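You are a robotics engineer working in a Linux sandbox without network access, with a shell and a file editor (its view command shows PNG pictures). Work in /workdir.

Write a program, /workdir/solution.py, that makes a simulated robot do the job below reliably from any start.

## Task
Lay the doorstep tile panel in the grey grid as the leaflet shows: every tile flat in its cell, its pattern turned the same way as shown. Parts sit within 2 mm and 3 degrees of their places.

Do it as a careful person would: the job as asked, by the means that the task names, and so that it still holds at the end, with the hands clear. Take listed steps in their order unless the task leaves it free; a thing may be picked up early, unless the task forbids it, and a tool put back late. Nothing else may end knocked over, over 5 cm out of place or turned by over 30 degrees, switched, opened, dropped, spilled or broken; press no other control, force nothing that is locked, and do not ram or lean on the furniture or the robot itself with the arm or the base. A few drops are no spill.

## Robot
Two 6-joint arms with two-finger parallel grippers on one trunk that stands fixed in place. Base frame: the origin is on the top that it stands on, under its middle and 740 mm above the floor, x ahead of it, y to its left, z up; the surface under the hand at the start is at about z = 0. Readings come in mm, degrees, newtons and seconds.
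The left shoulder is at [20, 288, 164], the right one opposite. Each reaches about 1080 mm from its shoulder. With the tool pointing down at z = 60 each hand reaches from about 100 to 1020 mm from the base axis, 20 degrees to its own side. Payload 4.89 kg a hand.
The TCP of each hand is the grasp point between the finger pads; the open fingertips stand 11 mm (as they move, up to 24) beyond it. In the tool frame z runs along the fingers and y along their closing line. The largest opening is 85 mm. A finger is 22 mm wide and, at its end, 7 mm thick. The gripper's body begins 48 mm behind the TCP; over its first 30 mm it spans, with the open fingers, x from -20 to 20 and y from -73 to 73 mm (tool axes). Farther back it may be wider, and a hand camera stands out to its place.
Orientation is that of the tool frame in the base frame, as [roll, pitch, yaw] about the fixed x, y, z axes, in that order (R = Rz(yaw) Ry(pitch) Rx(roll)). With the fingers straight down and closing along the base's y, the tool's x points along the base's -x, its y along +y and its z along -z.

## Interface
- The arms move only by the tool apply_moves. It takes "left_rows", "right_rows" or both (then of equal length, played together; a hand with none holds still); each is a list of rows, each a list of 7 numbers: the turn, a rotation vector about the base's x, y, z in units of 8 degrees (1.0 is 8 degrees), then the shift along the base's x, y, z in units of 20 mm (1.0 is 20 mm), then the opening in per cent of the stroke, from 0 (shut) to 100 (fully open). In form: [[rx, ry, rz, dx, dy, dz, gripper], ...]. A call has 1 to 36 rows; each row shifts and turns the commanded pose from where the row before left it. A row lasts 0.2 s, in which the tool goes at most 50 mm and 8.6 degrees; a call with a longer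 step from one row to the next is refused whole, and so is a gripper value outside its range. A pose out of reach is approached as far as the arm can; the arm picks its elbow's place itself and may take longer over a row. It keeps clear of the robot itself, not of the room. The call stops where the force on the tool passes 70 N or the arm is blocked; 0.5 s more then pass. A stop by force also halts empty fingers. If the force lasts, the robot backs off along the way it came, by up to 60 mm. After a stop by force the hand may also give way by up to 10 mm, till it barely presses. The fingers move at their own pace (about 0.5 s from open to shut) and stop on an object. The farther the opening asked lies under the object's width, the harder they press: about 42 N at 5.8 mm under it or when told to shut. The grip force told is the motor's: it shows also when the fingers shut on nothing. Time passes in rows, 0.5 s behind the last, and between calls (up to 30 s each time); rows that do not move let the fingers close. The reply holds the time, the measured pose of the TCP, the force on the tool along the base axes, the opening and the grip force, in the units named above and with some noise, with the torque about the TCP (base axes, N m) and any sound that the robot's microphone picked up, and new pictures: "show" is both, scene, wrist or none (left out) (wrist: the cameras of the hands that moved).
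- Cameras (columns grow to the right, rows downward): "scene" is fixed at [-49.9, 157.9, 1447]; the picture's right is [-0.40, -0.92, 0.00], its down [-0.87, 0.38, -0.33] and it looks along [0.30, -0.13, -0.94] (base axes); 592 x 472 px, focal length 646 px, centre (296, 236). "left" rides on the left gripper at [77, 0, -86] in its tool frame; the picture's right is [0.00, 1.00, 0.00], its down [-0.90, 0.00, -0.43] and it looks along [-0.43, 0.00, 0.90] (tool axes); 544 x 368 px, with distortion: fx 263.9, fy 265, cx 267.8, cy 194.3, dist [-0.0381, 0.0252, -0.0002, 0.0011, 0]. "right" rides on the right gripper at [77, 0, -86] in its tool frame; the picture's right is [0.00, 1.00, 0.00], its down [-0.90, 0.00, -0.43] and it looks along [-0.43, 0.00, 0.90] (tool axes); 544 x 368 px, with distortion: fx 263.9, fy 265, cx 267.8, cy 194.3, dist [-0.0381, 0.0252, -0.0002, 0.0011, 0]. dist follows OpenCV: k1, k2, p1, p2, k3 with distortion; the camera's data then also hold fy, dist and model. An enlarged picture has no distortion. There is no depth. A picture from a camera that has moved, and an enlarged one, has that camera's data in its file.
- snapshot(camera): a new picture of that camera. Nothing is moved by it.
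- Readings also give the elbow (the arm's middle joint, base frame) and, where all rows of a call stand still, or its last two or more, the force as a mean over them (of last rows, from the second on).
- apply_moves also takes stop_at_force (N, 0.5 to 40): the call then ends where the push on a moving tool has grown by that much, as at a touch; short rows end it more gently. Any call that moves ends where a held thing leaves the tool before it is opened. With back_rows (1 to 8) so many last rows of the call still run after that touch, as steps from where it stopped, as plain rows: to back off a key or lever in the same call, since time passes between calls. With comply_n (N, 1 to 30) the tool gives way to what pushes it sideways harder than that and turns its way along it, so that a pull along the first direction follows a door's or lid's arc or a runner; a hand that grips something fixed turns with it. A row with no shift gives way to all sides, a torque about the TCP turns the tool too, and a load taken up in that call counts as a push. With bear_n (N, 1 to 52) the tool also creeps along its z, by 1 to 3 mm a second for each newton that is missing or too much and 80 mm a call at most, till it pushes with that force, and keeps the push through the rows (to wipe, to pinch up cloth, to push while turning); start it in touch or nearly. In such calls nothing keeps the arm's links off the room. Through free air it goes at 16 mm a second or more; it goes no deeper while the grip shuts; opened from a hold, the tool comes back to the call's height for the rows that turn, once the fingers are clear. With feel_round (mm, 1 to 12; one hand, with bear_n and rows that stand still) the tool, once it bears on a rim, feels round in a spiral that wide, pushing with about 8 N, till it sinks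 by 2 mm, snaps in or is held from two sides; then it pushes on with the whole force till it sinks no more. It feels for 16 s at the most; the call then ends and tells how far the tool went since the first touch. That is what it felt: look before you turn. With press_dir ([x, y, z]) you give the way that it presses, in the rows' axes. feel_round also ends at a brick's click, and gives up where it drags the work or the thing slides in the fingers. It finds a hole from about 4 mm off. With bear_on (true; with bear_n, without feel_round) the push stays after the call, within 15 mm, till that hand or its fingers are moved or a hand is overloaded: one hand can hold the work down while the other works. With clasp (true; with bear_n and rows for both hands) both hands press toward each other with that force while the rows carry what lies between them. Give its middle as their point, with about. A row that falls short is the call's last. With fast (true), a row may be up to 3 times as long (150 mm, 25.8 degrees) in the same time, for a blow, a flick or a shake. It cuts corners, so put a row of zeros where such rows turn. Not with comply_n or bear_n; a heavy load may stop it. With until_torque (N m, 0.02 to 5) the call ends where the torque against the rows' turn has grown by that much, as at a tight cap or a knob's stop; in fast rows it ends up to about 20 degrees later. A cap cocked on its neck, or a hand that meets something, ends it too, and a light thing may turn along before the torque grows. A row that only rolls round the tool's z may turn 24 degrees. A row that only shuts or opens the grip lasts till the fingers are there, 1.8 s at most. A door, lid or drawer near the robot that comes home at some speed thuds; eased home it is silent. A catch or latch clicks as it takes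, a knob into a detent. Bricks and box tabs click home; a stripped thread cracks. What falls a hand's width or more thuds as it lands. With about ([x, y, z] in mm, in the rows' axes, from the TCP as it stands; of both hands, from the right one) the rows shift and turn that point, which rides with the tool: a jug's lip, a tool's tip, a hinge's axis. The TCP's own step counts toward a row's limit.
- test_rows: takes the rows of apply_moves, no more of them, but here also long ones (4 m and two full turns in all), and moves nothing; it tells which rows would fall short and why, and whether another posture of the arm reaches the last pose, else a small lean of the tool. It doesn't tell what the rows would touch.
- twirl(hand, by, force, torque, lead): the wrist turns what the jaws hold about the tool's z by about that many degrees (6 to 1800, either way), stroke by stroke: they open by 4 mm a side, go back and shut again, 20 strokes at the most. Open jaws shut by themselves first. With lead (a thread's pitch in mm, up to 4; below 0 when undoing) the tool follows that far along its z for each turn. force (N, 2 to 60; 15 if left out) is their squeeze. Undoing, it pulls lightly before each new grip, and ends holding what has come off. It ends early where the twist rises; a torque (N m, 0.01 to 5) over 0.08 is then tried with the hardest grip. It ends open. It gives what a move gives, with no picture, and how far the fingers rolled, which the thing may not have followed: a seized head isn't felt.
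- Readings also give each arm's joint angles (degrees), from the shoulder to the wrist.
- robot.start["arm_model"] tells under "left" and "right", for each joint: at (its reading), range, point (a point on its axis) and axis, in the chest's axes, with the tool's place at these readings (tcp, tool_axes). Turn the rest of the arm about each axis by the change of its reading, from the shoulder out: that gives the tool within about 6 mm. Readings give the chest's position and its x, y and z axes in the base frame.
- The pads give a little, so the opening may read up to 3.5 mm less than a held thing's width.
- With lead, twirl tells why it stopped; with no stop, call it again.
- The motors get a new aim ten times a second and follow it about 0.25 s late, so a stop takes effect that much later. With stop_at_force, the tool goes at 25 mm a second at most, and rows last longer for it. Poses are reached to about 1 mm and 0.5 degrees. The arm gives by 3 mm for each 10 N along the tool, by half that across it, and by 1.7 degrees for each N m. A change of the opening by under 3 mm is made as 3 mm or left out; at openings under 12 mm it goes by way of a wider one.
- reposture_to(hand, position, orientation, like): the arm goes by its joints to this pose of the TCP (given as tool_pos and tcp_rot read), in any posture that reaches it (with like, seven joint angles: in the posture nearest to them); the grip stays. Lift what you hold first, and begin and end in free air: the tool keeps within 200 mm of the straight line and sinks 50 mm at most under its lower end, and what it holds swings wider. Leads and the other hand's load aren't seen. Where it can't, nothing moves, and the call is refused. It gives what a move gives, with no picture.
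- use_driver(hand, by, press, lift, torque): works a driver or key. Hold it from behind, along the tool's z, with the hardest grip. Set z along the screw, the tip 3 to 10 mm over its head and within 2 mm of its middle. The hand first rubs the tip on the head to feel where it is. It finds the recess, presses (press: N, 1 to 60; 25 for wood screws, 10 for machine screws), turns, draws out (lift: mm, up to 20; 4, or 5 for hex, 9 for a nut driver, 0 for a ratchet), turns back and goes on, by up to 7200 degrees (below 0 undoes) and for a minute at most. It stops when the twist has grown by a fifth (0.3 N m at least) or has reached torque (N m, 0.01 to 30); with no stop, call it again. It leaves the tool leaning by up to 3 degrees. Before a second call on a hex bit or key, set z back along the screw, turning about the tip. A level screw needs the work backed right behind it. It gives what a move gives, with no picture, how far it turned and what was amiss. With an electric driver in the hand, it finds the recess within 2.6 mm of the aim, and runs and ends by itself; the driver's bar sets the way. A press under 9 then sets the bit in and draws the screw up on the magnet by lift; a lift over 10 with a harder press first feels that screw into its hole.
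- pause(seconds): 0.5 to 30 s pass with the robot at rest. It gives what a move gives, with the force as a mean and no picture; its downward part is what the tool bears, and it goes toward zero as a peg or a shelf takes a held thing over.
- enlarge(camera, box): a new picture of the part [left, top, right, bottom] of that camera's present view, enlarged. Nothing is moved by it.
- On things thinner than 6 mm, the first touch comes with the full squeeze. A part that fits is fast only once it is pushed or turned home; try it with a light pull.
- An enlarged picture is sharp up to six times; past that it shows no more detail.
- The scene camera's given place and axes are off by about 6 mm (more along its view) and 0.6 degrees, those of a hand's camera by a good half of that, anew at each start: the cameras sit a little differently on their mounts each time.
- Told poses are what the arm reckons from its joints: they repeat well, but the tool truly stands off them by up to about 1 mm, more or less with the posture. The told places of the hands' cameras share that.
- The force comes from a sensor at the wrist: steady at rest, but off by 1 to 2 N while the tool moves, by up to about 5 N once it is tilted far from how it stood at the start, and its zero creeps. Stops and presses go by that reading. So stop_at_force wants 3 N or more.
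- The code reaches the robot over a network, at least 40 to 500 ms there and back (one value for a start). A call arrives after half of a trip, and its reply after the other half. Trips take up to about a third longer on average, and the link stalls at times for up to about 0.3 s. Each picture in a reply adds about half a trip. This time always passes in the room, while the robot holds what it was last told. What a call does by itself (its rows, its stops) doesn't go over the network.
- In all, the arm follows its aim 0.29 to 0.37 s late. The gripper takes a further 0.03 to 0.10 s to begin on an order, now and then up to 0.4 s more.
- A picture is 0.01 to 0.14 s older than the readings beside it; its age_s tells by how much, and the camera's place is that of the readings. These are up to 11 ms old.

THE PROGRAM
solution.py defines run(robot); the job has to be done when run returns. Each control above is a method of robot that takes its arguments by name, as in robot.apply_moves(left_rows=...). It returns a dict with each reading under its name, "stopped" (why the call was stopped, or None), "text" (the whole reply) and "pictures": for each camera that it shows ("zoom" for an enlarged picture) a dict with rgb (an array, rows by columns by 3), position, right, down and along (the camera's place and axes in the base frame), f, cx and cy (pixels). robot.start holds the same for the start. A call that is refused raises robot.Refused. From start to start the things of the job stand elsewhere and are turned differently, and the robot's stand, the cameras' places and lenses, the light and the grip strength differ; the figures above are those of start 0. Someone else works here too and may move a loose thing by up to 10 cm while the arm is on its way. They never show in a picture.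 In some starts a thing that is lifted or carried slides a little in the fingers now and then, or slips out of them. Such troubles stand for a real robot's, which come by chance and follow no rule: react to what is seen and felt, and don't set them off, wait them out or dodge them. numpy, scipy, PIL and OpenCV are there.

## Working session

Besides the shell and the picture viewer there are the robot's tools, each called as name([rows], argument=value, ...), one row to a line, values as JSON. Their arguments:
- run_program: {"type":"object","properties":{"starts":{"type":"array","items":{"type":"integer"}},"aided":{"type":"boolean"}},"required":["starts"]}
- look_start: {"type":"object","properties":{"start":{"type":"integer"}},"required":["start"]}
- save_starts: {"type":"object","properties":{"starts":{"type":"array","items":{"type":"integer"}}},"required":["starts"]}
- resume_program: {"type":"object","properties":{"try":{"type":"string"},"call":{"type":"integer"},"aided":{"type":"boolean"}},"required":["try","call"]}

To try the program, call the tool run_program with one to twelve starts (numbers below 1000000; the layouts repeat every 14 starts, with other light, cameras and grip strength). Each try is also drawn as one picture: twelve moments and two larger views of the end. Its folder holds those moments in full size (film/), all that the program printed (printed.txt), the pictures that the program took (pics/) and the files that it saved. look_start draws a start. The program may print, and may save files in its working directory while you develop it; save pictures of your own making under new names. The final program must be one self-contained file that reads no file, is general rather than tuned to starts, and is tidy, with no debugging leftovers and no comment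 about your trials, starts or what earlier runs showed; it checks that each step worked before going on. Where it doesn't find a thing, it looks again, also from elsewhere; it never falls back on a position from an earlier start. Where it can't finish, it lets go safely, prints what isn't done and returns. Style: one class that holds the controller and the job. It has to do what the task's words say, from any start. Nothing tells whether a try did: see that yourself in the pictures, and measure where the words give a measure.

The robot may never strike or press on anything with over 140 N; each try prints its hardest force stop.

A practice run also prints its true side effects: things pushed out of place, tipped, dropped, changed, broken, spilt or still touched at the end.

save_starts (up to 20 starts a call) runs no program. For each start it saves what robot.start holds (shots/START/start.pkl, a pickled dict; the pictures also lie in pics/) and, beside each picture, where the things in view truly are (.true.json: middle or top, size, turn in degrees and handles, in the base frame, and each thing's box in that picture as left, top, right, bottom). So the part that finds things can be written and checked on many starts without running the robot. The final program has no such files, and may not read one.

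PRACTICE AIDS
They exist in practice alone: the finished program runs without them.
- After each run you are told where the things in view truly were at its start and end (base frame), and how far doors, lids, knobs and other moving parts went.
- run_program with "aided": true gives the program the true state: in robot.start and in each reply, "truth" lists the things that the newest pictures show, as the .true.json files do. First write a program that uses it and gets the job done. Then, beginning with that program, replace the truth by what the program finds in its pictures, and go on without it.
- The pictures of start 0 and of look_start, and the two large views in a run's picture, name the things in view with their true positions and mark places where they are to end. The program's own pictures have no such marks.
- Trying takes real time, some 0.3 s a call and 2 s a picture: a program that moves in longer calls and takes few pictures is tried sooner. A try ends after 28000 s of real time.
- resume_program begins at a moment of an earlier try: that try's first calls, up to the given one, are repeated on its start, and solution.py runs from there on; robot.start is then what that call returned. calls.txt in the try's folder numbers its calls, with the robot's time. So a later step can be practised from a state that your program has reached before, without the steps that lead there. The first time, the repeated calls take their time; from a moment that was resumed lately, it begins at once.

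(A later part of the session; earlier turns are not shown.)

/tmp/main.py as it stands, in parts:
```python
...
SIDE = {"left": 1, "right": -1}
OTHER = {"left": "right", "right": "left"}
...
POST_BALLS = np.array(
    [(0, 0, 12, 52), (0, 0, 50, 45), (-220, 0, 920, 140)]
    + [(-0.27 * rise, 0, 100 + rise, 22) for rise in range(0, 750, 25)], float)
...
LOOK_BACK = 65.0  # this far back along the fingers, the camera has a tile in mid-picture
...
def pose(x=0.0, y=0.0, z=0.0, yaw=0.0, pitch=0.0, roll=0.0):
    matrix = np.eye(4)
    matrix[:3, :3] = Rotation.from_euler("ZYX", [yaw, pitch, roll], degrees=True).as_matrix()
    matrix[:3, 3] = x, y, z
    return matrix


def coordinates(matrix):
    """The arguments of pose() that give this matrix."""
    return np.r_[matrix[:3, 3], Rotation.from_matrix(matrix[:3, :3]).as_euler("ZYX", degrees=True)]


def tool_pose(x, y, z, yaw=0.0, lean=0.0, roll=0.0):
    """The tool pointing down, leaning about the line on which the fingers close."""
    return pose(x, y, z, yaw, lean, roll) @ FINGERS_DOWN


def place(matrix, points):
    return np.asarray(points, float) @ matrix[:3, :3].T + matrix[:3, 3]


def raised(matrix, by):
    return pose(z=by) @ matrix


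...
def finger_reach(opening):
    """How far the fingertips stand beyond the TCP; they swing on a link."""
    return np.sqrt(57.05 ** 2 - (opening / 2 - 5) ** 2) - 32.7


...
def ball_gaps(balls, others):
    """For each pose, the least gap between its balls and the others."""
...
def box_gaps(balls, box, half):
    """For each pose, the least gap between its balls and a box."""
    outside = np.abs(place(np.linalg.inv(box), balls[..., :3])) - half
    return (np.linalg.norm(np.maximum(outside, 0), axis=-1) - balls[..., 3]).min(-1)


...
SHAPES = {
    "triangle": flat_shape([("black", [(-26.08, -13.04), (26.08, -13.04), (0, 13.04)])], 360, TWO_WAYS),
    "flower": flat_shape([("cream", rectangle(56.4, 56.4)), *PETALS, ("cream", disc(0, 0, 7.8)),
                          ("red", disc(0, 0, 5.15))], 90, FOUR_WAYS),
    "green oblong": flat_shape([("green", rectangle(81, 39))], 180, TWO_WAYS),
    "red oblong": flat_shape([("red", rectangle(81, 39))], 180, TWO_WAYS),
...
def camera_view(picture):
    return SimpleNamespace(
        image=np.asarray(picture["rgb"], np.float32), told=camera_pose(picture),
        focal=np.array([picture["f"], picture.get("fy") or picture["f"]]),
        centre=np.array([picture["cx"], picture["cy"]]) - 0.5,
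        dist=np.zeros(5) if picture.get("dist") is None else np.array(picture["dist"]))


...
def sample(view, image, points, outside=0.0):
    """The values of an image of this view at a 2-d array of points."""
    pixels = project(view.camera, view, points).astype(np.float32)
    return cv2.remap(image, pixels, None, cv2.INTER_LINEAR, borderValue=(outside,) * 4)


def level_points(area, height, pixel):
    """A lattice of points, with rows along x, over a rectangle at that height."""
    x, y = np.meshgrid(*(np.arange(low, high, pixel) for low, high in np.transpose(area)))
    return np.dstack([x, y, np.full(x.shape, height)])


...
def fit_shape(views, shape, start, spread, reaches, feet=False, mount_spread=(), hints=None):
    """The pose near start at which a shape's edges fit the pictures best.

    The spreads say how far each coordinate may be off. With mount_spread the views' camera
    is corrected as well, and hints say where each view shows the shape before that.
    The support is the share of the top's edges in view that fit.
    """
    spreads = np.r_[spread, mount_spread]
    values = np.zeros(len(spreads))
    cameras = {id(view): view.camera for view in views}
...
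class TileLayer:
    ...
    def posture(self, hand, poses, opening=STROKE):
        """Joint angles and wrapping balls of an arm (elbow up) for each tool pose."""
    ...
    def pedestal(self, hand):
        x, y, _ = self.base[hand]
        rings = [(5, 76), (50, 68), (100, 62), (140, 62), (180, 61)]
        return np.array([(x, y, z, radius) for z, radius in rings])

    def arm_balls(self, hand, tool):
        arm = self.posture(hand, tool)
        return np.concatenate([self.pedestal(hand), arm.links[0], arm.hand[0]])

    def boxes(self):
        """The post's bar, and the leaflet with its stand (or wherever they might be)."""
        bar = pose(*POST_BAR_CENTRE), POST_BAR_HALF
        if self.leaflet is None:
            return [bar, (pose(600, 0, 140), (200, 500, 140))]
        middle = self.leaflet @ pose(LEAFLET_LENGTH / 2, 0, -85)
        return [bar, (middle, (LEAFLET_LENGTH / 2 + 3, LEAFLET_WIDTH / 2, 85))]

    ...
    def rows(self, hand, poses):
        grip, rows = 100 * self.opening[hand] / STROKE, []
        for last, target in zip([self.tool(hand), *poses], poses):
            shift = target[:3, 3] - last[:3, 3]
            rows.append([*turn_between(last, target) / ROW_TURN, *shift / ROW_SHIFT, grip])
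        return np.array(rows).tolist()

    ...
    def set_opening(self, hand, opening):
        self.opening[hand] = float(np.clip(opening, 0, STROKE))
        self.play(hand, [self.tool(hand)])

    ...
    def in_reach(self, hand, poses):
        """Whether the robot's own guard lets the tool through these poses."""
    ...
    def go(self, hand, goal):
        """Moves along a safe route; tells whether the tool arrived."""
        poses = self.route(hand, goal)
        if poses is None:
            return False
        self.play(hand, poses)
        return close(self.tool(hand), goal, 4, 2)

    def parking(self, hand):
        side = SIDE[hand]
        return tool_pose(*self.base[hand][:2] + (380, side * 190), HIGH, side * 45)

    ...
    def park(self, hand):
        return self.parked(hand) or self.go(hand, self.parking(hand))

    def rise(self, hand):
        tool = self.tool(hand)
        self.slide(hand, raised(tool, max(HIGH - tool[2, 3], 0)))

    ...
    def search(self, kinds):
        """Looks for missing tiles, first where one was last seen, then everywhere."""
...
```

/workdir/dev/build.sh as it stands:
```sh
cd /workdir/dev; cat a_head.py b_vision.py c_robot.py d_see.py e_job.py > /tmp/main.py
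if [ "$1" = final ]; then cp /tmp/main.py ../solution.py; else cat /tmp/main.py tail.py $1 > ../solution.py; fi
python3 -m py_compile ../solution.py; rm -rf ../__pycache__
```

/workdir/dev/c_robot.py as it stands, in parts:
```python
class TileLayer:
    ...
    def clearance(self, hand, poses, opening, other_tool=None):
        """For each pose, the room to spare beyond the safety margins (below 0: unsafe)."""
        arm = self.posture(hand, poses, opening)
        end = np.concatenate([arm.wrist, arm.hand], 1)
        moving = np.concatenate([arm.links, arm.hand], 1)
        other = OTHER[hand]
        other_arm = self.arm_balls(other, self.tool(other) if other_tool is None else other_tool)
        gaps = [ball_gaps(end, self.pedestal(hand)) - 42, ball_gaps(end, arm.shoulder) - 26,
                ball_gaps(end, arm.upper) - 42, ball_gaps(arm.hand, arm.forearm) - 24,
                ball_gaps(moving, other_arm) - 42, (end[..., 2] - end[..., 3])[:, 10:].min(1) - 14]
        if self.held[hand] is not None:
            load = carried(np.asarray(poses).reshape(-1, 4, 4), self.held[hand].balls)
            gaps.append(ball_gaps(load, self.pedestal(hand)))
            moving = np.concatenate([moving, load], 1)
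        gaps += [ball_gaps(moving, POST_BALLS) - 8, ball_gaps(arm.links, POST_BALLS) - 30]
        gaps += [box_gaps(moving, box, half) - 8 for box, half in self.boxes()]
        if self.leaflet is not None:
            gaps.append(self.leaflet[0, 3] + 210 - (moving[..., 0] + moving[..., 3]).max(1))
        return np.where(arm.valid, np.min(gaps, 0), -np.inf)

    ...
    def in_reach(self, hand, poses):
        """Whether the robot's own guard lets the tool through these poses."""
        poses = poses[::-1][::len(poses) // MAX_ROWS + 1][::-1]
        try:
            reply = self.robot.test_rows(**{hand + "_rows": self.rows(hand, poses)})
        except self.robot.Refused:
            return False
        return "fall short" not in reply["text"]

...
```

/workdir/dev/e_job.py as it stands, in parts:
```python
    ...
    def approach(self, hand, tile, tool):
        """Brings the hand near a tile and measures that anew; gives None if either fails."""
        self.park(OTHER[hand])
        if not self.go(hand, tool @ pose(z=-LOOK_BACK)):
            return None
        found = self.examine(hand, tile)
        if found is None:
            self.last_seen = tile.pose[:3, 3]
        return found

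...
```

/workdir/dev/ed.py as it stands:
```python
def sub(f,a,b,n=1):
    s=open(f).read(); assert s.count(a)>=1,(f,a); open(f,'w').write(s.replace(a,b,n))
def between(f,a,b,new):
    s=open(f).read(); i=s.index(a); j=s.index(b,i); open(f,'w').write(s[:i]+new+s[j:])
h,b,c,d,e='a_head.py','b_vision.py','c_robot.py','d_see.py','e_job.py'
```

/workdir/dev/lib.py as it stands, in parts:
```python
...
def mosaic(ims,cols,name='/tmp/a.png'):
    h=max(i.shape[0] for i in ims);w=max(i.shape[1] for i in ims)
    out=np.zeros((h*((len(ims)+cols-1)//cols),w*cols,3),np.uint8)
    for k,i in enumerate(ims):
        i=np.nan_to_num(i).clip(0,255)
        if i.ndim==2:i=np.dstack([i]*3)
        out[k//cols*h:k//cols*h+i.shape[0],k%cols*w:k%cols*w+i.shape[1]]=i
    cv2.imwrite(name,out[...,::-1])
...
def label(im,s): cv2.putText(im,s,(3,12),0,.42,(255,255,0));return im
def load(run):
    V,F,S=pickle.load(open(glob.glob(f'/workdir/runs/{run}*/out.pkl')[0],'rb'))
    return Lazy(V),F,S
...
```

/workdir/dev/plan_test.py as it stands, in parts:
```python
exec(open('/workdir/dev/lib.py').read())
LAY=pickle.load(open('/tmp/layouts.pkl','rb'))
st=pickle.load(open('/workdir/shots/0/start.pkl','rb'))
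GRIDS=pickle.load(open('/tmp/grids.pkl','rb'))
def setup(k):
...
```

```bash
cd /workdir/dev && cat > /tmp/g.py <<'E'
exec(open('/workdir/dev/lib.py').read())
G=pickle.load(open('/tmp/grids.pkl','rb'))
for k in range(14): print(k,coordinates(G[k]))
import json
T=json.load(open(glob.glob('/workdir/shots/1/pics/*scene*.true.json')[0]))
print([ (x['name']) for x in (T['things'] if isinstance(T,dict) else T)])
ims=[cv2.imread(glob.glob(f'/workdir/shots/{k}/pics/*scene.png')[0])[...,::-1] for k in range(14)]
st=[pickle.load(open(f'/workdir/shots/{k}/start.pkl','rb')) for k in range(14)]
out=[]
for k in range(14):
    v=camera_view(st[k]['pictures']['scene']);v.camera=v.told
    pts=level_points([(100,-300),(520,300)],10,1.5)
    im=sample(v,v.image,pts)[::-1,:]
    im=np.ascontiguousarray(im.clip(0,255).astype(np.uint8))
    for y in range(-200,201,100):
        r=int(im.shape[0]-(y+300)/1.5);cv2.line(im,(0,r),(15,r),(255,0,0));cv2.putText(im,str(y),(16,r+4),0,.35,(255,0,0))
    out.append(label(im,str(k)))
mosaic(out,7)
E
python3 /tmp/g.py
```

```text
0 [320. -10.  11.  90.   0.   0.]
1 [320.  -9.  11.  90.   0.   0.]
2 [ 320. -109.   11.   90.    0.    0.]
3 [270. 107.  11.  90.   0.   0.]
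4 [ 320. -113.   11.   90.    0.    0.]
5 [320. 103.  11.  90.   0.   0.]
6 [ 320. -105.   11.   90.    0.    0.]
7 [320.  99.  11.  90.   0.   0.]
8 [320.  75.  11.  90.   0.   0.]
9 [270. 107.  11.  90.   0.   0.]
10 [320.  -9.  11.  90.   0.   0.]
11 [320.  71.  11.  90.   0.   0.]
12 [270. 111.  11.  90.   0.   0.]
13 [320.  90.  11.  90.   0.   0.]
['flower tile', 'black triangle tile', 'black triangle tile', 'red oblong tile', 'green oblong tile', 'red oblong tile', 'blue fan tile', 'blue fan tile', 'blue fan tile', 'sawtooth border tile', 'sawtooth border tile', 'leaflet']
```

View /tmp/a.png

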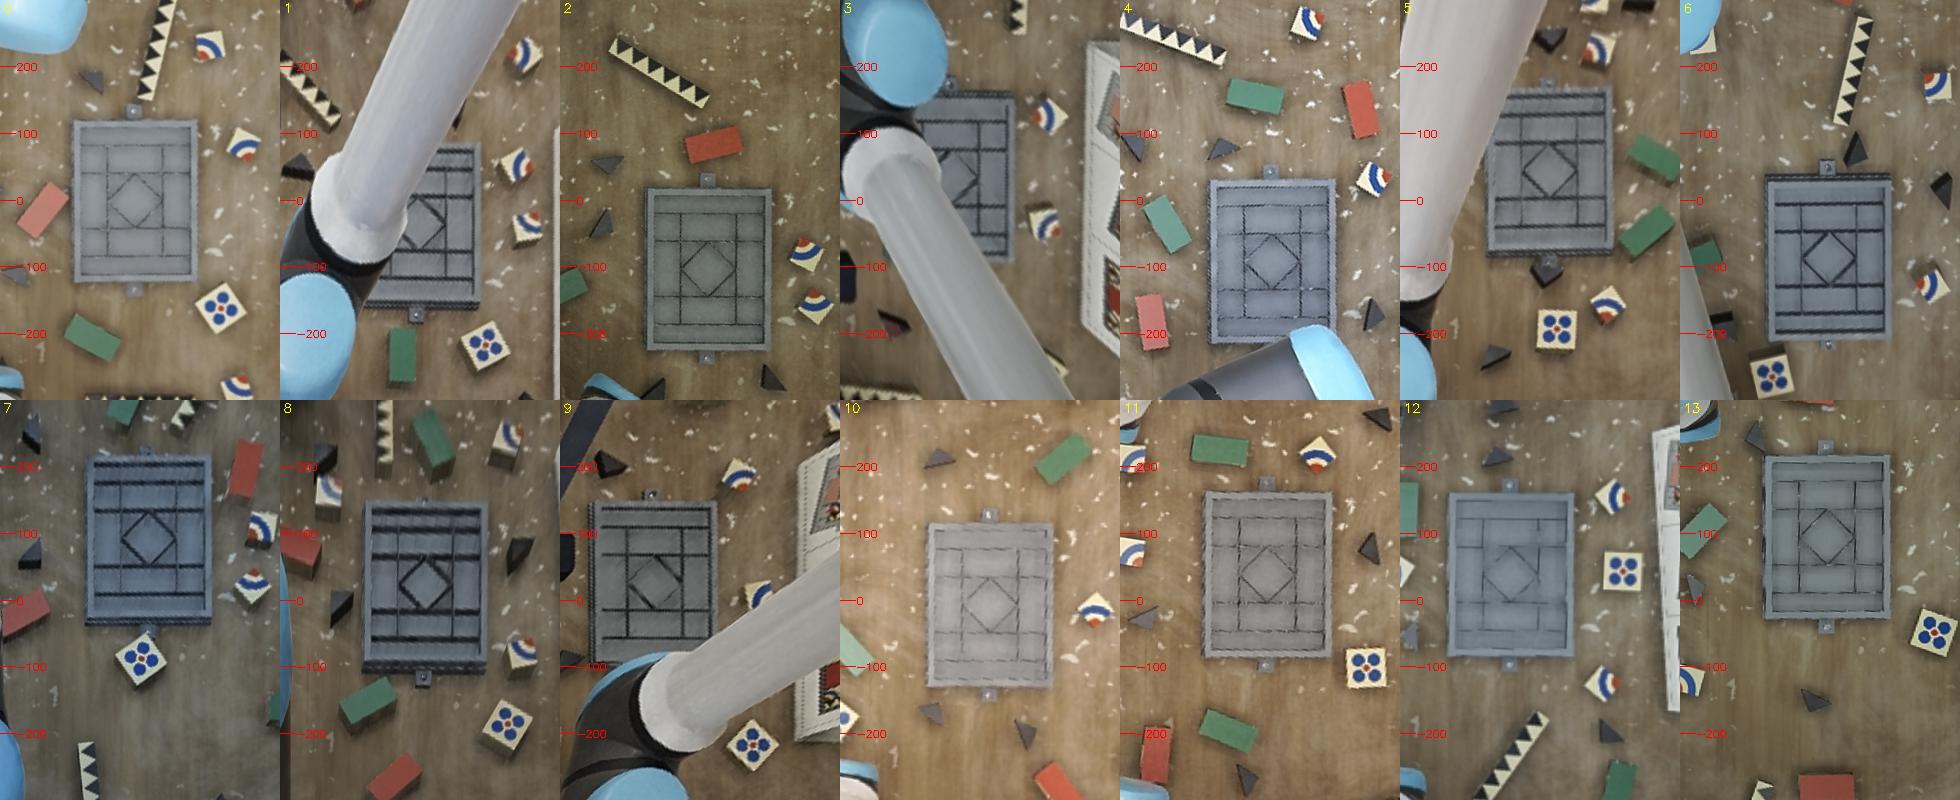

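```bash
cd /workdir/dev && cat > /tmp/g.py <<'E'
exec(open('/workdir/dev/lib.py').read())
xy=[(320,-10),(320,-40),(320,-108),(270,40),(320,-95),(320,40),(320,-88),(320,90),(320,20),(270,40),(320,-10),(320,40),(270,40),(320,90)]
G={k:pose(*xy[k],11,90) for k in range(14)}
pickle.dump(G,open('/tmp/grids.pkl','wb'));pickle.dump(G,open('/workdir/dev/grids.pkl','wb'))
E
python3 /tmp/g.py; sh build.sh; (timeout 550 python3 plan_test.py 0 1 2 3 4 5 6 > /tmp/p1.txt &  timeout 550 python3 plan_test.py 7 8 9 10 11 12 13 > /tmp/p2.txt; wait); cat /tmp/p1.txt /tmp/p2.txt
```

```text
0 trian:30 | trian:30 | green[85, 286] DRAG left [-90.  45.] [-34. -34.] 1s
1 red o:30 | sawto:15 | sawto:15 | fan[146, -321] DRAG right [45. 45.] [23.  6.] 1s
2 trian:15 | flowe:45 | green:30 | fan:30
3 trian:15 | trian:15 | trian:30 | green[194, 436] DRAG left [ 0. 45.] [93. 25.] 2s | sawto[142, -282] DRAG right [45. 30.] [46. 12.] 1s | fan:30
4 trian:30 | flowe:15 | red o:15 | sawto:15 | sawto:15 | fan:30
5 trian:15 | trian[313, -121] DRAG left [0. 0.] [-12. -21.] 1s | red o:15 | sawto:15 | fan:15
6 trian:15 | trian:30 | flowe:15 | sawto:45 | fan:15 | fan[168, -373] DRAG NONE shifts=108 0s
7 trian:30 | trian[124, 507] DRAG NONE shifts=110 1s | green:15 | sawto:30 | fan:30
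8 trian:45 | trian[76, 308] DRAG NONE shifts=110 1s | sawto:15
9 trian:15 | trian:15 | trian:15 | red o[65, 293] DRAG left [-90.  45.] [ -0. -24.] 1s | fan:30 | fan[65, -299] DRAG NONE shifts=113 0s
10 flowe:15 | green:15 | red o:30 | sawto:45
11 red o:15 | sawto:30 | fan:15 | fan:15
12 trian:15 | trian:15 | red o[186, -380] DRAG right [ 0. 45.] [ 46. -12.] 1s | sawto:30 | fan:15
13 trian:15 | trian[126, 15] DRAG left [ 0. 15.] [23.  6.] 0s | red o:15 | sawto:15 | sawto:30 | fan:15
```

```bash
cd /workdir/dev && cat > /tmp/dbg.py <<'E'
__name__='x'
exec(open('/workdir/dev/plan_test.py').read())
def parts(self,hand,poses,opening):
    arm = self.posture(hand, poses, opening)
    end = np.concatenate([arm.wrist, arm.hand], 1)
    moving = np.concatenate([arm.links, arm.hand], 1)
    other = OTHER[hand]
    other_arm = self.arm_balls(other, self.parking(other))
    gaps = dict(ped=ball_gaps(end, self.pedestal(hand)) - 42, sh=ball_gaps(end, arm.shoulder) - 26,
            up=ball_gaps(end, arm.upper) - 42, fore=ball_gaps(arm.hand, arm.forearm) - 24,
            oth=ball_gaps(moving, other_arm) - 42, tab=(end[..., 2] - end[..., 3])[:, 10:].min(1) - 14,
            post=ball_gaps(moving, POST_BALLS) - 8, post2=ball_gaps(arm.links, POST_BALLS) - 30,
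            box=np.min([box_gaps(moving, box, half) - 8 for box, half in self.boxes()],0),valid=np.where(arm.valid,999,-999))
    return gaps,arm
for k,xy in [(6,(168,-373)),(7,(124,507)),(8,(76,308)),(9,(65,-299)),(3,(194,436)),(12,(186,-380)),(0,(85,286))]:
    t=setup(k);tile=min(t.loose,key=lambda o:np.hypot(*(o.pose[:2,3]-xy)))
    mid=place(tile.pose,SHAPES[tile.kind].corners.mean(0))
    print(k,tile.kind,coordinates(tile.pose),'base',t.base['left'],t.base['right'])
    for hand in SIDE:
        res=[]
        W=list(itertools.product(range(-70,75,10),range(0,360,10),(-40,-20,0,20,40)))
        P=np.array([tool_pose(*mid,y,l,r)@pose(np.sign(l)*11,0,-finger_reach(0)) for l,y,r in W])
        g,arm=parts(t,hand,P,10)
        m=np.min(list(g.values()),0)
        for roll0 in (True,False):
            mm=np.where([ (w[2]==0)==roll0 for w in W],m,-9999)
            for i in np.argsort(-mm)[:2]:
                print('  ',hand,W[i],round(m[i]),{n:round(v[i]) for n,v in g.items() if v[i]<10},arm.joints[i].round())
E
python3 /tmp/dbg.py
```

```text
6 fan [ 168. -373.   12.   24.    0.    0.] base [ 60.07 419.98 164.1 ] [  59.73 -420.02  164.1 ]
   left (70, 0, 0) -23 {'oth': -23, 'tab': -19} [57. 78. 21. 42. 38. 28.]
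   left (-60, 180, 0) -26 {'oth': -22, 'tab': -26} [  58.   69.   36.   62.   43. -141.]
   left (60, 50, 40) -12 {'oth': -7, 'tab': -12} [57. 69. 39. 60. 35. 57.]
   left (60, 60, 40) -13 {'oth': -13, 'tab': -12} [55. 61. 58. 81. 29. 69.]
   right (60, 20, 0) -6 {'ped': -6, 'tab': 2} [ -2.  10. 141.  93. 109. -11.]
   right (60, 30, 0) -7 {'ped': -7, 'tab': 2} [  5.  10. 141.  94. 112. -13.]
   right (10, 160, 40) -3 {'ped': -3, 'up': 7, 'tab': 5} [  25.  -13.  158.  119.  123. -123.]
   right (-10, 340, -40) -3 {'ped': -3, 'up': 7, 'tab': 5} [ 25. -13. 158. 119. 123.  57.]
7 triangle [123.82 507.25  12.   140.     0.     0.  ] base [ 60.07 419.98 164.1 ] [  59.73 -420.02  164.1 ]
   left (60, 50, 0) -12 {'ped': -12, 'tab': 2} [-75.   9. 142.  94. 111. -13.]
   left (60, 60, 0) -12 {'ped': -12, 'tab': 2} [-81.   9. 142.  93. 108. -11.]
   left (10, 270, -40) -8 {'ped': -8, 'up': -7, 'tab': 5} [ -48.  -15.  160.  121.  125. -127.]
   left (-10, 90, 40) -8 {'ped': -8, 'up': -7, 'tab': 5} [-48. -15. 160. 121. 125.  53.]
   right (70, 340, 0) -21 {'oth': -21, 'tab': -19} [62. 78. 27. 84. 21. 68.]
   right (60, 340, 0) -23 {'oth': -23, 'tab': 2} [63. 75. 30. 93. 31. 77.]
   right (60, 320, -20) -20 {'oth': -20, 'tab': -1} [63. 80. 19. 82. 30. 81.]
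   right (40, 290, -40) -20 {'oth': -20, 'tab': 5} [ 64.  79.  18.  86.  37. 114.]
8 triangle [ 75.97 307.72  12.   -23.     0.     0.  ] base [ 60.07 419.98 164.1 ] [  59.73 -420.02  164.1 ]
   left (60, 280, 0) -7 {'ped': -7, 'tab': 2} [ 58.  10. 141.  93. 109. -11.]
   left (60, 270, 0) -8 {'ped': -8, 'tab': 2} [ 65.  10. 142.  94. 112. -13.]
   left (-10, 320, 40) -4 {'ped': -4, 'up': 6, 'tab': 5} [ 85. -13. 158. 119. 123.  56.]
   left (10, 140, -40) -4 {'ped': -4, 'up': 6, 'tab': 5} [  85.  -13.  158.  119.  123. -124.]
   right (-50, 50, 0) -16 {'oth': -16, 'tab': -3, 'post': 8, 'post2': -14, 'box': -4} [ 88.  45. 105. 194. 118.  26.]
   right (60, 220, 0) -17 {'oth': -16, 'tab': 2, 'post': 5, 'post2': -17, 'box': -1} [  92.   52.  101.  199.  133. -147.]
   right (60, 310, 20) -8 {'oth': -8, 'tab': -1, 'post2': 0, 'box': -6} [ 66.  49. 114. 218.  54. 146.]
   right (20, 150, -40) -8 {'oth': -8, 'tab': 6, 'post2': 6} [ 89.  43. 102. 176. 123. -78.]
9 fan [  65. -299.   12.  -27.    0.    0.] base [ 60.07 419.98 164.1 ] [  59.73 -420.02  164.1 ]
   left (-50, 320, 0) -13 {'oth': -13, 'tab': -3, 'post2': 0, 'box': 10} [ 91.  46. 102. 184. 127.  39.]
   left (50, 140, 0) -13 {'oth': -13, 'post2': 0, 'box': 10} [  91.   46.  102.  184.  127. -141.]
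   left (-20, 40, -40) -3 {'oth': -3, 'tab': 6, 'post2': 8} [ 92.  43.  98. 164. 128. 116.]
   left (20, 220, 40) -3 {'fore': 8, 'oth': -3, 'tab': 6, 'post2': 8} [ 92.  43.  98. 164. 128. -64.]
   right (60, 90, 0) -3 {'ped': -3, 'tab': 2} [ 66.  10. 141.  93. 110. -12.]
   right (60, 80, 0) -4 {'ped': -4, 'tab': 2} [ 60.  10. 141.  93. 107. -10.]
   right (-10, 50, -40) 0 {'ped': 1, 'up': 0, 'tab': 5} [ 92. -13. 159. 122. 125.  53.]
   right (10, 230, 40) 0 {'ped': 1, 'up': 0, 'tab': 5} [  92.  -13.  159.  122.  125. -127.]
3 green oblong [194. 436.  12.  76.   0.   0.] base [ 60.07 419.98 164.1 ] [  59.73 -420.02  164.1 ]
   left (50, 10, 0) 8 {'ped': 8} [-33.   2. 144.  98. 107. -15.]
   left (50, 0, 0) 7 {'ped': 7} [-27.   2. 144.  99. 110. -18.]
   left (50, 350, -20) 9 {'ped': 9} [-36.   5. 142.  96. 106. -29.]
   left (50, 20, 20) 8 {'ped': 8} [-22.   5. 143.  98. 112.  -2.]
   right (-40, 180, 0) 4 {'oth': 4} [  62.   75.   17.   71.   55. -124.]
   right (60, 350, 0) 2 {'oth': 8, 'tab': 2} [58. 75. 24. 66. 37. 51.]
   right (-30, 110, 40) 6 {'oth': 6, 'tab': 6} [ 60.  71.  30.  80.  45. -70.]
   right (30, 290, -40) 6 {'oth': 6, 'tab': 6} [ 60.  71.  30.  80.  45. 110.]
12 red oblong [ 186. -380.   12.  -37.    0.    0.] base [ 60.07 419.98 164.1 ] [  59.73 -420.02  164.1 ]
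   left (-50, 170, 0) -17 {'oth': -17, 'tab': -3} [  60.   76.   17.   55.   54. -142.]
   left (70, 10, 0) -19 {'oth': -13, 'tab': -19} [55. 69. 40. 60. 32. 36.]
   left (50, 50, 40) -7 {'oth': -7, 'tab': 4} [57. 71. 31. 60. 41. 68.]
   left (-50, 200, -20) -7 {'oth': -6, 'tab': -7} [  59.   73.   23.   58.   50. -124.]
   right (50, 20, 0) 6 {'ped': 6} [ -5.   2. 144.  99. 109. -17.]
   right (50, 10, 0) 5 {'ped': 5} [-11.   2. 144.  97. 106. -14.]
   right (50, 0, -20) 6 {'ped': 6} [ -1.   5. 143.  97. 110.  -0.]
   right (-20, 300, -40) 6 {'ped': 6, 'tab': 6} [ 10.  -5. 150. 110. 118.  86.]
0 green oblong [ 85. 286.  12.  36.   0.   0.] base [ 60.07 419.98 164.1 ] [  59.73 -420.02  164.1 ]
   left (50, 280, 0) 10 {'ped': 10} [ 56.   2. 143.  98. 108. -16.]
   left (50, 290, 0) 8 {'ped': 8} [ 50.   2. 143.  97. 105. -13.]
   left (50, 300, 20) 10 {'ped': 10} [ 60.   5. 142.  97. 110.   0.]
   left (50, 260, -20) 10 {'ped': 10} [ 53.   5. 142.  96. 107. -30.]
   right (-50, 30, 0) -3 {'oth': -1, 'tab': -3, 'post2': 4} [ 91.  45. 100. 175. 132.  49.]
   right (-50, 40, 0) -12 {'oth': 2, 'tab': -3, 'post2': -12, 'box': -2} [ 89.  45. 105. 187. 125.  37.]
   right (-30, 330, 40) 1 {'oth': 1, 'tab': 6, 'post2': 4} [ 91.  44. 101. 174. 131.  99.]
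   right (30, 150, -40) 1 {'oth': 1, 'tab': 6, 'post2': 4} [ 91.  44. 101. 174. 131. -81.]
```

```bash
cd /workdir/dev && grep -h TEST ../runs/*/log.txt | head -5; cat x1.py | head -40; python3 -c "
import pickle;r=pickle.load(open('/tmp/rows.pkl','rb'));print(type(r),len(r));print(r[0] if isinstance(r,list) else list(r)[:3])" | cut -c1-600
```

```text
def run(robot):
    import pickle
    t=TileLayer(robot);out=[];truths=[]
    snap=robot.snapshot
    class W:
        def __getattr__(s,n): return getattr(robot,n)
        def snapshot(s,**k):
            r=snap(**k);truths.append(r.get('truth'));return r
    t.robot=W()
    for h in SIDE: t.rise(h)
    for h in SIDE: t.park(h)
    for h in SIDE:
        s=SIDE[h]
        for (x,y,yaw,lean) in [(400,420,0,20),(380,100,0,10),(170,160,-170,15),(150,520,150,15)]:
            best=None
            for dy in (0,30,-30,60,-60,90,-90,120,-120):
                for l in (lean,0,-15,30):
                    g=t.aimed(h,np.array([x,s*y,0.]),450,s*(yaw+dy),l)
                    if best is None and t.clearance(h,g,85)[0]>0 and t.route(h,g) is not None: best=g;b=(dy,l)
            if best is None: print('none',h,x,y);continue
            ok=t.go(h,best)
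            if not ok: print(t.reading['text'][:300])
            v=t.look(h);v.image=v.image.astype(np.uint8);out.append(v)
            if (x,y)==(380,100) and h=='left':
                g=t.aimed(h,np.array([620,0,130.]),400,0,-20);t.go(h,g)
                v=t.look(h,[100,50,440,280]);v.image=v.image.astype(np.uint8);v.leaf=1;out.append(v)
        t.park(h)
    pickle.dump((out,truths,{k:v for k,v in robot.start.items()}),open('out.pkl','wb'))
<class 'list'> 334
('black', array([89.875   , 89.046875, 90.921875], dtype=float32), array([127.424805, 112.06152 ,  89.63086 ], dtype=float32), 15)
```

```bash
cd /workdir/dev && cat > x2.py <<'E'
def _main(t):
    import re
    for h in SIDE: t.rise(h)
    for h in SIDE: t.park(h)
    hand='right';t.leaflet=pose(2000,0,0)
    def parts(poses,opening):
        arm = t.posture(hand, poses, opening)
        end = np.concatenate([arm.wrist, arm.hand], 1)
        return dict(fing=ball_gaps(arm.hand[:,:10], t.pedestal(hand)),rest=ball_gaps(np.concatenate([arm.wrist,arm.hand[:,10:]],1), t.pedestal(hand)), sh=ball_gaps(end, arm.shoulder),
                up=ball_gaps(end, arm.upper), fore=ball_gaps(arm.hand, arm.forearm),tab=(end[..., 2] - end[..., 3])[:, 10:].min(1)),arm
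    t.go(hand,tool_pose(*t.base[hand][:2]+(300,60),120,10,30))
    first=True
    for opening in (0,55):
        t.set_opening(hand,opening)
        for lean,dy in ((30,0),(45,0),(55,0),(62,0),(45,35),(45,-35),(55,35),(55,-35),(55,60),(55,-60),(-45,180),(-55,180),(45,90),(45,-90)):
            u=np.array([np.cos(.3),np.sin(.3)]);rs=np.arange(200,70,-4)
            P=[tool_pose(*t.base[hand][:2]+r*u,12 if opening==0 else 6,17+dy,lean)@pose(np.sign(lean)*11,0,-finger_reach(opening)) for r in rs]
            try: txt=t.robot.r.test_rows(**{hand+'_rows':t.rows(hand,[raised(P[0],60)]+P)})['text']
            except t.robot.Refused as e: print('ref',e);continue
            m=re.search(r'[Rr]ows? (\d+)',txt)
            if first: print(txt[:500]);first=False
            i=min(int(m.group(1))-2,len(rs)-1) if m and 'fall short' in txt else len(rs)-1
            g,arm=parts(np.array(P),opening)
            print(opening,lean,dy,'r',rs[max(i,0)],{k:round(v[max(i,0)]) for k,v in g.items()},arm.joints[max(i,0)].round(),re.sub(r'\s+',' ',txt)[:110])
E
sh build.sh x2.py
```

```text
(no output)
```

run_program(starts=[20], aided=true)

```text
start 20: the program ran to its end; ended at 27 s after 38 calls; force stops 0; side effects: none; picture: runs/011_start20/film.png
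truly, at the start (base frame, mm): flower tile middle [232.0, -285.0, 6.0], turned 13.0 degrees; black triangle tile middle [503.0, -10.0, 6.0], turned 129.0 degrees; black triangle tile middle [355.0, 56.0, 6.0], turned -68.0 degrees; black triangle tile middle [159.0, -219.0, 6.0], turned 10.0 degrees; black triangle tile middle [407.0, -384.0, 6.0], turned -47.0 degrees; red oblong tile middle [346.0, 323.0, 6.0], turned -111.0 degrees; green oblong tile middle [314.0, -474.0, 6.0], turned -12.0 degrees; red oblong tile middle [512.0, -405.0, 6.0], turned -136.0 degrees; green oblong tile middle [114.0, -108.0, 6.0], turned -158.0 degrees; blue fan tile middle [128.0, 229.0, 6.0], turned 96.0 degrees; blue fan tile middle [484.0, 155.0, 6.0], turned 93.0 degrees; blue fan tile middle [168.0, -373.0, 6.0], turned 24.0 degrees; blue fan tile middle [475.0, -151.0, 6.0], turned 122.0 degrees; sawtooth border tile middle [174.0, -531.0, 6.0], turned 17.0 degrees; sawtooth border tile middle [356.0, 179.0, 6.0], turned 167.0 degrees; leaflet middle [648.0, -116.0, 133.0], turned -88.0 degrees
truly, at the end (base frame, mm): flower tile middle [232.0, -285.0, 6.0], turned 13.0 degrees; black triangle tile middle [503.0, -10.0, 6.0], turned 129.0 degrees; black triangle tile middle [355.0, 56.0, 6.0], turned -68.0 degrees; black triangle tile middle [159.0, -219.0, 6.0], turned 10.0 degrees; black triangle tile middle [407.0, -384.0, 6.0], turned -47.0 degrees; red oblong tile middle [346.0, 323.0, 6.0], turned -111.0 degrees; green oblong tile middle [314.0, -474.0, 6.0], turned -12.0 degrees; red oblong tile middle [512.0, -405.0, 6.0], turned -136.0 degrees; green oblong tile middle [114.0, -108.0, 6.0], turned -158.0 degrees; blue fan tile middle [128.0, 229.0, 6.0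], turned 96.0 degrees; blue fan tile middle [484.0, 155.0, 6.0], turned 93.0 degrees; blue fan tile middle [168.0, -373.0, 6.0], turned 24.0 degrees; blue fan tile middle [475.0, -151.0, 6.0], turned 122.0 degrees; sawtooth border tile middle [174.0, -531.0, 6.0], turned 17.0 degrees; sawtooth border tile middle [356.0, 179.0, 6.0], turned 167.0 degrees; leaflet middle [648.0, -116.0, 133.0], turned -88.0 degrees
ody; short by
55 62 0 r 92 {'fing': 15, 'rest': 64, 'sh': 54, 'up': 82, 'fore': 85, 'tab': 4} [ -8.  10. 145.  96. 112. -12.] right hand would fall short: row 29, 30, 31, 32, 33, 34 (row 29: the arm would meet the robot's body; short by
55 45 35 r 108 {'fing': 7, 'rest': 37, 'sh': 37, 'up': 68, 'fore': 56, 'tab': 25} [ 10.  -8. 154. 110. 119. -33.] right hand would fall short: row 25, 26, 27, 28, 29, 30, 31, 32, 33, 34 (row 25: the arm would meet the robot'
55 45 -35 r 116 {'fing': 15, 'rest': 45, 'sh': 7, 'up': 27, 'fore': 91, 'tab': 25} [-33.  -8. 152. 100. 100. -11.] right hand would fall short: row 23, 24, 25, 26, 27, 28, 29, 30, 31, 32, 33, 34 (row 23: the arm would meet th
55 55 35 r 108 {'fing': 10, 'rest': 58, 'sh': 57, 'up': 99, 'fore': 59, 'tab': 18} [ 14.   3. 149. 104. 120. -24.] right hand would fall short: row 25, 26, 27, 28, 29, 30, 31, 32, 33, 34 (row 25: the arm would meet the robot'
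55 55 -35 r 112 {'fing': 13, 'rest': 62, 'sh': 31, 'up': 48, 'fore': 91, 'tab': 18} [-32.   3. 147.  97. 101.  -8.] right hand would fall short: row 24, 25, 26, 27, 28, 29, 30, 31, 32, 33, 34 (row 24: the arm would meet the ro
55 55 60 r 120 {'fing': 10, 'rest': 60, 'sh': 66, 'up': 78, 'fore': 33, 'tab': 18} [ 28.   2. 153. 112. 128. -33.] right hand would fall short: row 22, 23, 24, 25, 26, 27, 28, 29, 30, 31, 32, 33, 34 (row 22: the arm would mee
55 55 -60 r 124 {'fing': 13, 'rest': 64, 'sh': 8, 'up': 20, 'fore': 92, 'tab': 18} [-49.   1. 150.  96.  95.  -3.] right hand would fall short: row 21, 22, 23, 24, 25, 26, 27, 28, 29, 30, 31, 32, 33, 34 (row 21: the arm would
55 -45 180 r 96 {'fing': 15, 'rest': 50, 'sh': 39, 'up': 66, 'fore': 86, 'tab': 14} [-12.  -9. 153. 104. 110. 158.] right hand would fall short: row 28, 29, 30, 31, 32, 33, 34 (row 28: the arm would meet the robot's body; shor
55 -55 180 r 92 {'fing': 13, 'rest': 60, 'sh': 59, 'up': 83, 'fore': 85, 'tab': -9} [ -9.   3. 149. 100. 111. 164.] right hand would fall short: row 29, 30, 31, 32, 33, 34 (row 29: the arm would meet the robot's body; short by
55 45 90 r 200 {'fing': 69, 'rest': 36, 'sh': 34, 'up': 30, 'fore': 31, 'tab': 25} [ 29.   1. 160. 150. 134. -74.] right hand would fall short: row 2, 3, 4, 5, 6, 7, 8, 9, 10, 11, 12, 13, 14, 15, 16, 17, 18, 19, 20, 21, 22, 2
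55 45 -90 r 200 {'fing': 68, 'rest': 78, 'sh': -1, 'up': 17, 'fore': 90, 'tab': 25} [-55. -10. 154. 100.  77.  13.] right hand would fall short: row 1, 2, 3, 4, 5, 6, 7, 8, 9, 10, 11, 12, 13, 14, 15, 16, 17, 18, 19, 20, 21, 22
```

```bash
cd /workdir; cut -c1-135 runs/011_start20/printed.txt | sed 's/right hand would fall short.*//; s/[{}'"'"']//g'; head -c 900 runs/011_start20/printed.txt
```

```text
0 30 0 r 116 fing: 27, rest: 12, sh: -3, up: 42, fore: 87, tab: 39 [-17. -27. 157. 104. 106. -30.] right hand would fall 
0 45 0 r 100 fing: 15, rest: 35, sh: 21, up: 58, fore: 86, tab: 34 [-11.  -9. 152. 101. 110. -21.] right hand would fall 
0 55 0 r 96 fing: 13, rest: 56, sh: 44, up: 74, fore: 85, tab: 27 [ -9.   2. 147.  97. 111. -15.] right hand would fall s
0 62 0 r 96 fing: 15, rest: 72, sh: 61, up: 87, fore: 85, tab: 12 [ -7.  10. 144.  94. 111. -12.] right hand would fall s
0 45 35 r 96 fing: 9, rest: 29, sh: 27, up: 66, fore: 57, tab: 34 [ 10. -12. 155. 106. 118. -33.] right hand would fall s
0 45 -35 r 112 fing: 24, rest: 44, sh: 6, up: 26, fore: 91, tab: 34 [-33. -10. 151.  97. 101. -11.] right hand would fall
0 55 35 r 96 fing: 11, rest: 50, sh: 48, up: 94, fore: 60, tab: 27 [ 14.   0. 150. 102. 120. -24.] right hand would fall 
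0 55 -35 r 100 fing: 15, rest: 54, sh: 22, up: 42, fore: 90, tab: 27 [-34.   1. 148.  95. 103.  -9.] right hand would fal
0 55 60 r 100 fing: 13, rest: 44, sh: 48, up: 71, fore: 37, tab: 27 [ 30.  -2. 154. 108. 127. -32.] right hand would fall
0 55 -60 r 120 fing: 33, rest: 63, sh: 8, up: 20, fore: 92, tab: 27 [-49.  -1. 149.  94.  95.  -4.] right hand would fall
0 -45 180 r 100 fing: 15, rest: 57, sh: 44, up: 70, fore: 86, tab: 23 [-11.  -9. 152. 101. 110. 159.] right hand would fa
0 -55 180 r 100 fing: 17, rest: 73, sh: 68, up: 90, fore: 85, tab: -1 [ -8.   2. 147.  97. 111. 165.] right hand would fa
0 45 90 r 196 fing: 74, rest: 39, sh: 38, up: 34, fore: 30, tab: 34 [ 30.  -3. 160. 144. 134. -72.] right hand would fall
0 45 -90 r 200 fing: 78, rest: 85, sh: 0, up: 18, fore: 90, tab: 34 [-55. -12. 153.  97.  77.  13.] right hand would fall
55 30 0 r 116 fing: 30, rest: 9, sh: -4, up: 42, fore: 86, tab: 30 [-17. -25. 158. 108. 106. -31.] right hand would fall 
55 45 0 r 96 fing: 15, rest: 27, sh: 15, up: 55, fore: 84, tab: 25 [-12.  -9. 153. 104. 110. -22.] right hand would fall 
55 55 0 r 92 fing: 13, rest: 47, sh: 37, up: 69, fore: 85, tab: 18 [ -9.   3. 149. 100. 111. -16.] right hand would fall 
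55 62 0 r 92 fing: 15, rest: 64, sh: 54, up: 82, fore: 85, tab: 4 [ -8.  10. 145.  96. 112. -12.] right hand would fall s
55 45 35 r 108 fing: 7, rest: 37, sh: 37, up: 68, fore: 56, tab: 25 [ 10.  -8. 154. 110. 119. -33.] right hand would fall
55 45 -35 r 116 fing: 15, rest: 45, sh: 7, up: 27, fore: 91, tab: 25 [-33.  -8. 152. 100. 100. -11.] right hand would fal
55 55 35 r 108 fing: 10, rest: 58, sh: 57, up: 99, fore: 59, tab: 18 [ 14.   3. 149. 104. 120. -24.] right hand would fal
55 55 -35 r 112 fing: 13, rest: 62, sh: 31, up: 48, fore: 91, tab: 18 [-32.   3. 147.  97. 101.  -8.] right hand would fa
55 55 60 r 120 fing: 10, rest: 60, sh: 66, up: 78, fore: 33, tab: 18 [ 28.   2. 153. 112. 128. -33.] right hand would fal
55 55 -60 r 124 fing: 13, rest: 64, sh: 8, up: 20, fore: 92, tab: 18 [-49.   1. 150.  96.  95.  -3.] right hand would fal
55 -45 180 r 96 fing: 15, rest: 50, sh: 39, up: 66, fore: 86, tab: 14 [-12.  -9. 153. 104. 110. 158.] right hand would fa
55 -55 180 r 92 fing: 13, rest: 60, sh: 59, up: 83, fore: 85, tab: -9 [ -9.   3. 149. 100. 111. 164.] right hand would fa
55 45 90 r 200 fing: 69, rest: 36, sh: 34, up: 30, fore: 31, tab: 25 [ 29.   1. 160. 150. 134. -74.] right hand would fal
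55 45 -90 r 200 fing: 68, rest: 78, sh: -1, up: 17, fore: 90, tab: 25 [-55. -10. 154. 100.  77.  13.] right hand would fa
right hand would fall short: row 23, 24, 25, 26, 27, 28, 29, 30, 31, 32, 33, 34 (row 23: the arm would meet the robot's body; short by 5.0 mm and 0.0 degrees; no clear posture reaches the last pose from here)
0 30 0 r 116 {'fing': 27, 'rest': 12, 'sh': -3, 'up': 42, 'fore': 87, 'tab': 39} [-17. -27. 157. 104. 106. -30.] right hand would fall short: row 23, 24, 25, 26, 27, 28, 29, 30, 31, 32, 33, 34 (row 23: the arm would meet th
0 45 0 r 100 {'fing': 15, 'rest': 35, 'sh': 21, 'up': 58, 'fore': 86, 'tab': 34} [-11.  -9. 152. 101. 110. -21.] right hand would fall short: row 27, 28, 29, 30, 31, 32, 33, 34 (row 27: the arm would meet the robot's body; 
0 55 0 r 96 {'fing': 13, 'rest': 56, 'sh': 44, 'up': 74, 'fore': 85, 'tab': 27} [ -9.   2. 147.  97. 111. -15.] right hand would fall short: row 28, 29, 30, 31, 32, 33, 34 (row 28: the arm would meet the robot's body; shor
0 62 0 r 96 {'fing':
```

```bash
cd /workdir/dev && python3 - <<'E'
exec(open('ed.py').read())
sub(c,"""        gaps = [ball_gaps(end, self.pedestal(hand)) - 42, ball_gaps(end, arm.shoulder) - 26,
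                ball_gaps(end, arm.upper) - 42, ball_gaps(arm.hand, arm.forearm) - 24,""",
"""        gaps = [ball_gaps(end, self.pedestal(hand)) - 21, ball_gaps(end, arm.shoulder) - 16,
                ball_gaps(end, arm.upper) - 34, ball_gaps(arm.hand, arm.forearm) - 28,""")
sub(e,"""        if not self.go(hand, tool @ pose(z=-LOOK_BACK)):
            return None
        found""","""        if not (self.go(hand, tool @ pose(z=-LOOK_BACK)) and self.in_reach(hand, [raised(tool, 25), tool])):
            return None
        found""")
E
python3 -c "
import pickle;st=pickle.load(open('/workdir/shots/0/start.pkl','rb'));print(st['arm_model']['left']['range'])"
(timeout 550 python3 plan_test.py 0 1 2 3 4 5 6 > /tmp/p1.txt &  timeout 550 python3 plan_test.py 7 8 9 10 11 12 13 > /tmp/p2.txt; wait); cat /tmp/p1.txt /tmp/p2.txt
```

```text
[[-170.0, 170.0], [-95.0, 112.0], [0.0, 0.0], [2.0, 164.0], [-66.0, 273.0], [-170.0, 170.0], [-175.0, 175.0]]
0 trian:30 | trian:30 | green:45
1 red o:30 | sawto:15 | sawto:15 | fan:30
2 trian:15 | flowe:30 | green:30 | fan:15
3 trian:15 | trian:15 | green[194, 436] DRAG left [ 0. 30.] [70. 19.] 1s | sawto[142, -282] DRAG right [45. 30.] [23.  6.] 0s | fan:30
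4 trian:30 | flowe:15 | red o:15 | sawto:15 | sawto:15 | fan:15
5 trian[313, -121] DRAG left [0. 0.] [-12. -21.] 1s | red o:15 | sawto:15 | fan:15
6 trian:15 | trian:15 | flowe:15 | sawto:45 | fan:15 | fan:45
7 trian:15 | trian[124, 507] DRAG left [30. 45.] [ 93. -25.] 2s | sawto:30 | fan:30
8 trian:30 | trian[76, 308] DRAG left [-120.   45.] [ 70. -19.] 1s | sawto:15
9 trian:15 | trian:15 | red o:45 | fan:30 | fan:45
10 flowe:15 | green:15 | red o:30 | sawto:45
11 red o:15 | sawto:30 | fan:15 | fan:15
12 trian:15 | trian:15 | red o[186, -380] DRAG right [30. 30.] [46. 12.] 1s | sawto:15 | fan:15
13 trian:15 | trian[126, 15] DRAG left [ 0. 15.] [23.  6.] 0s | sawto:15 | sawto:30 | fan:15
```

```bash
cd /workdir/dev && sh build.sh
```

```text
(no output)
```

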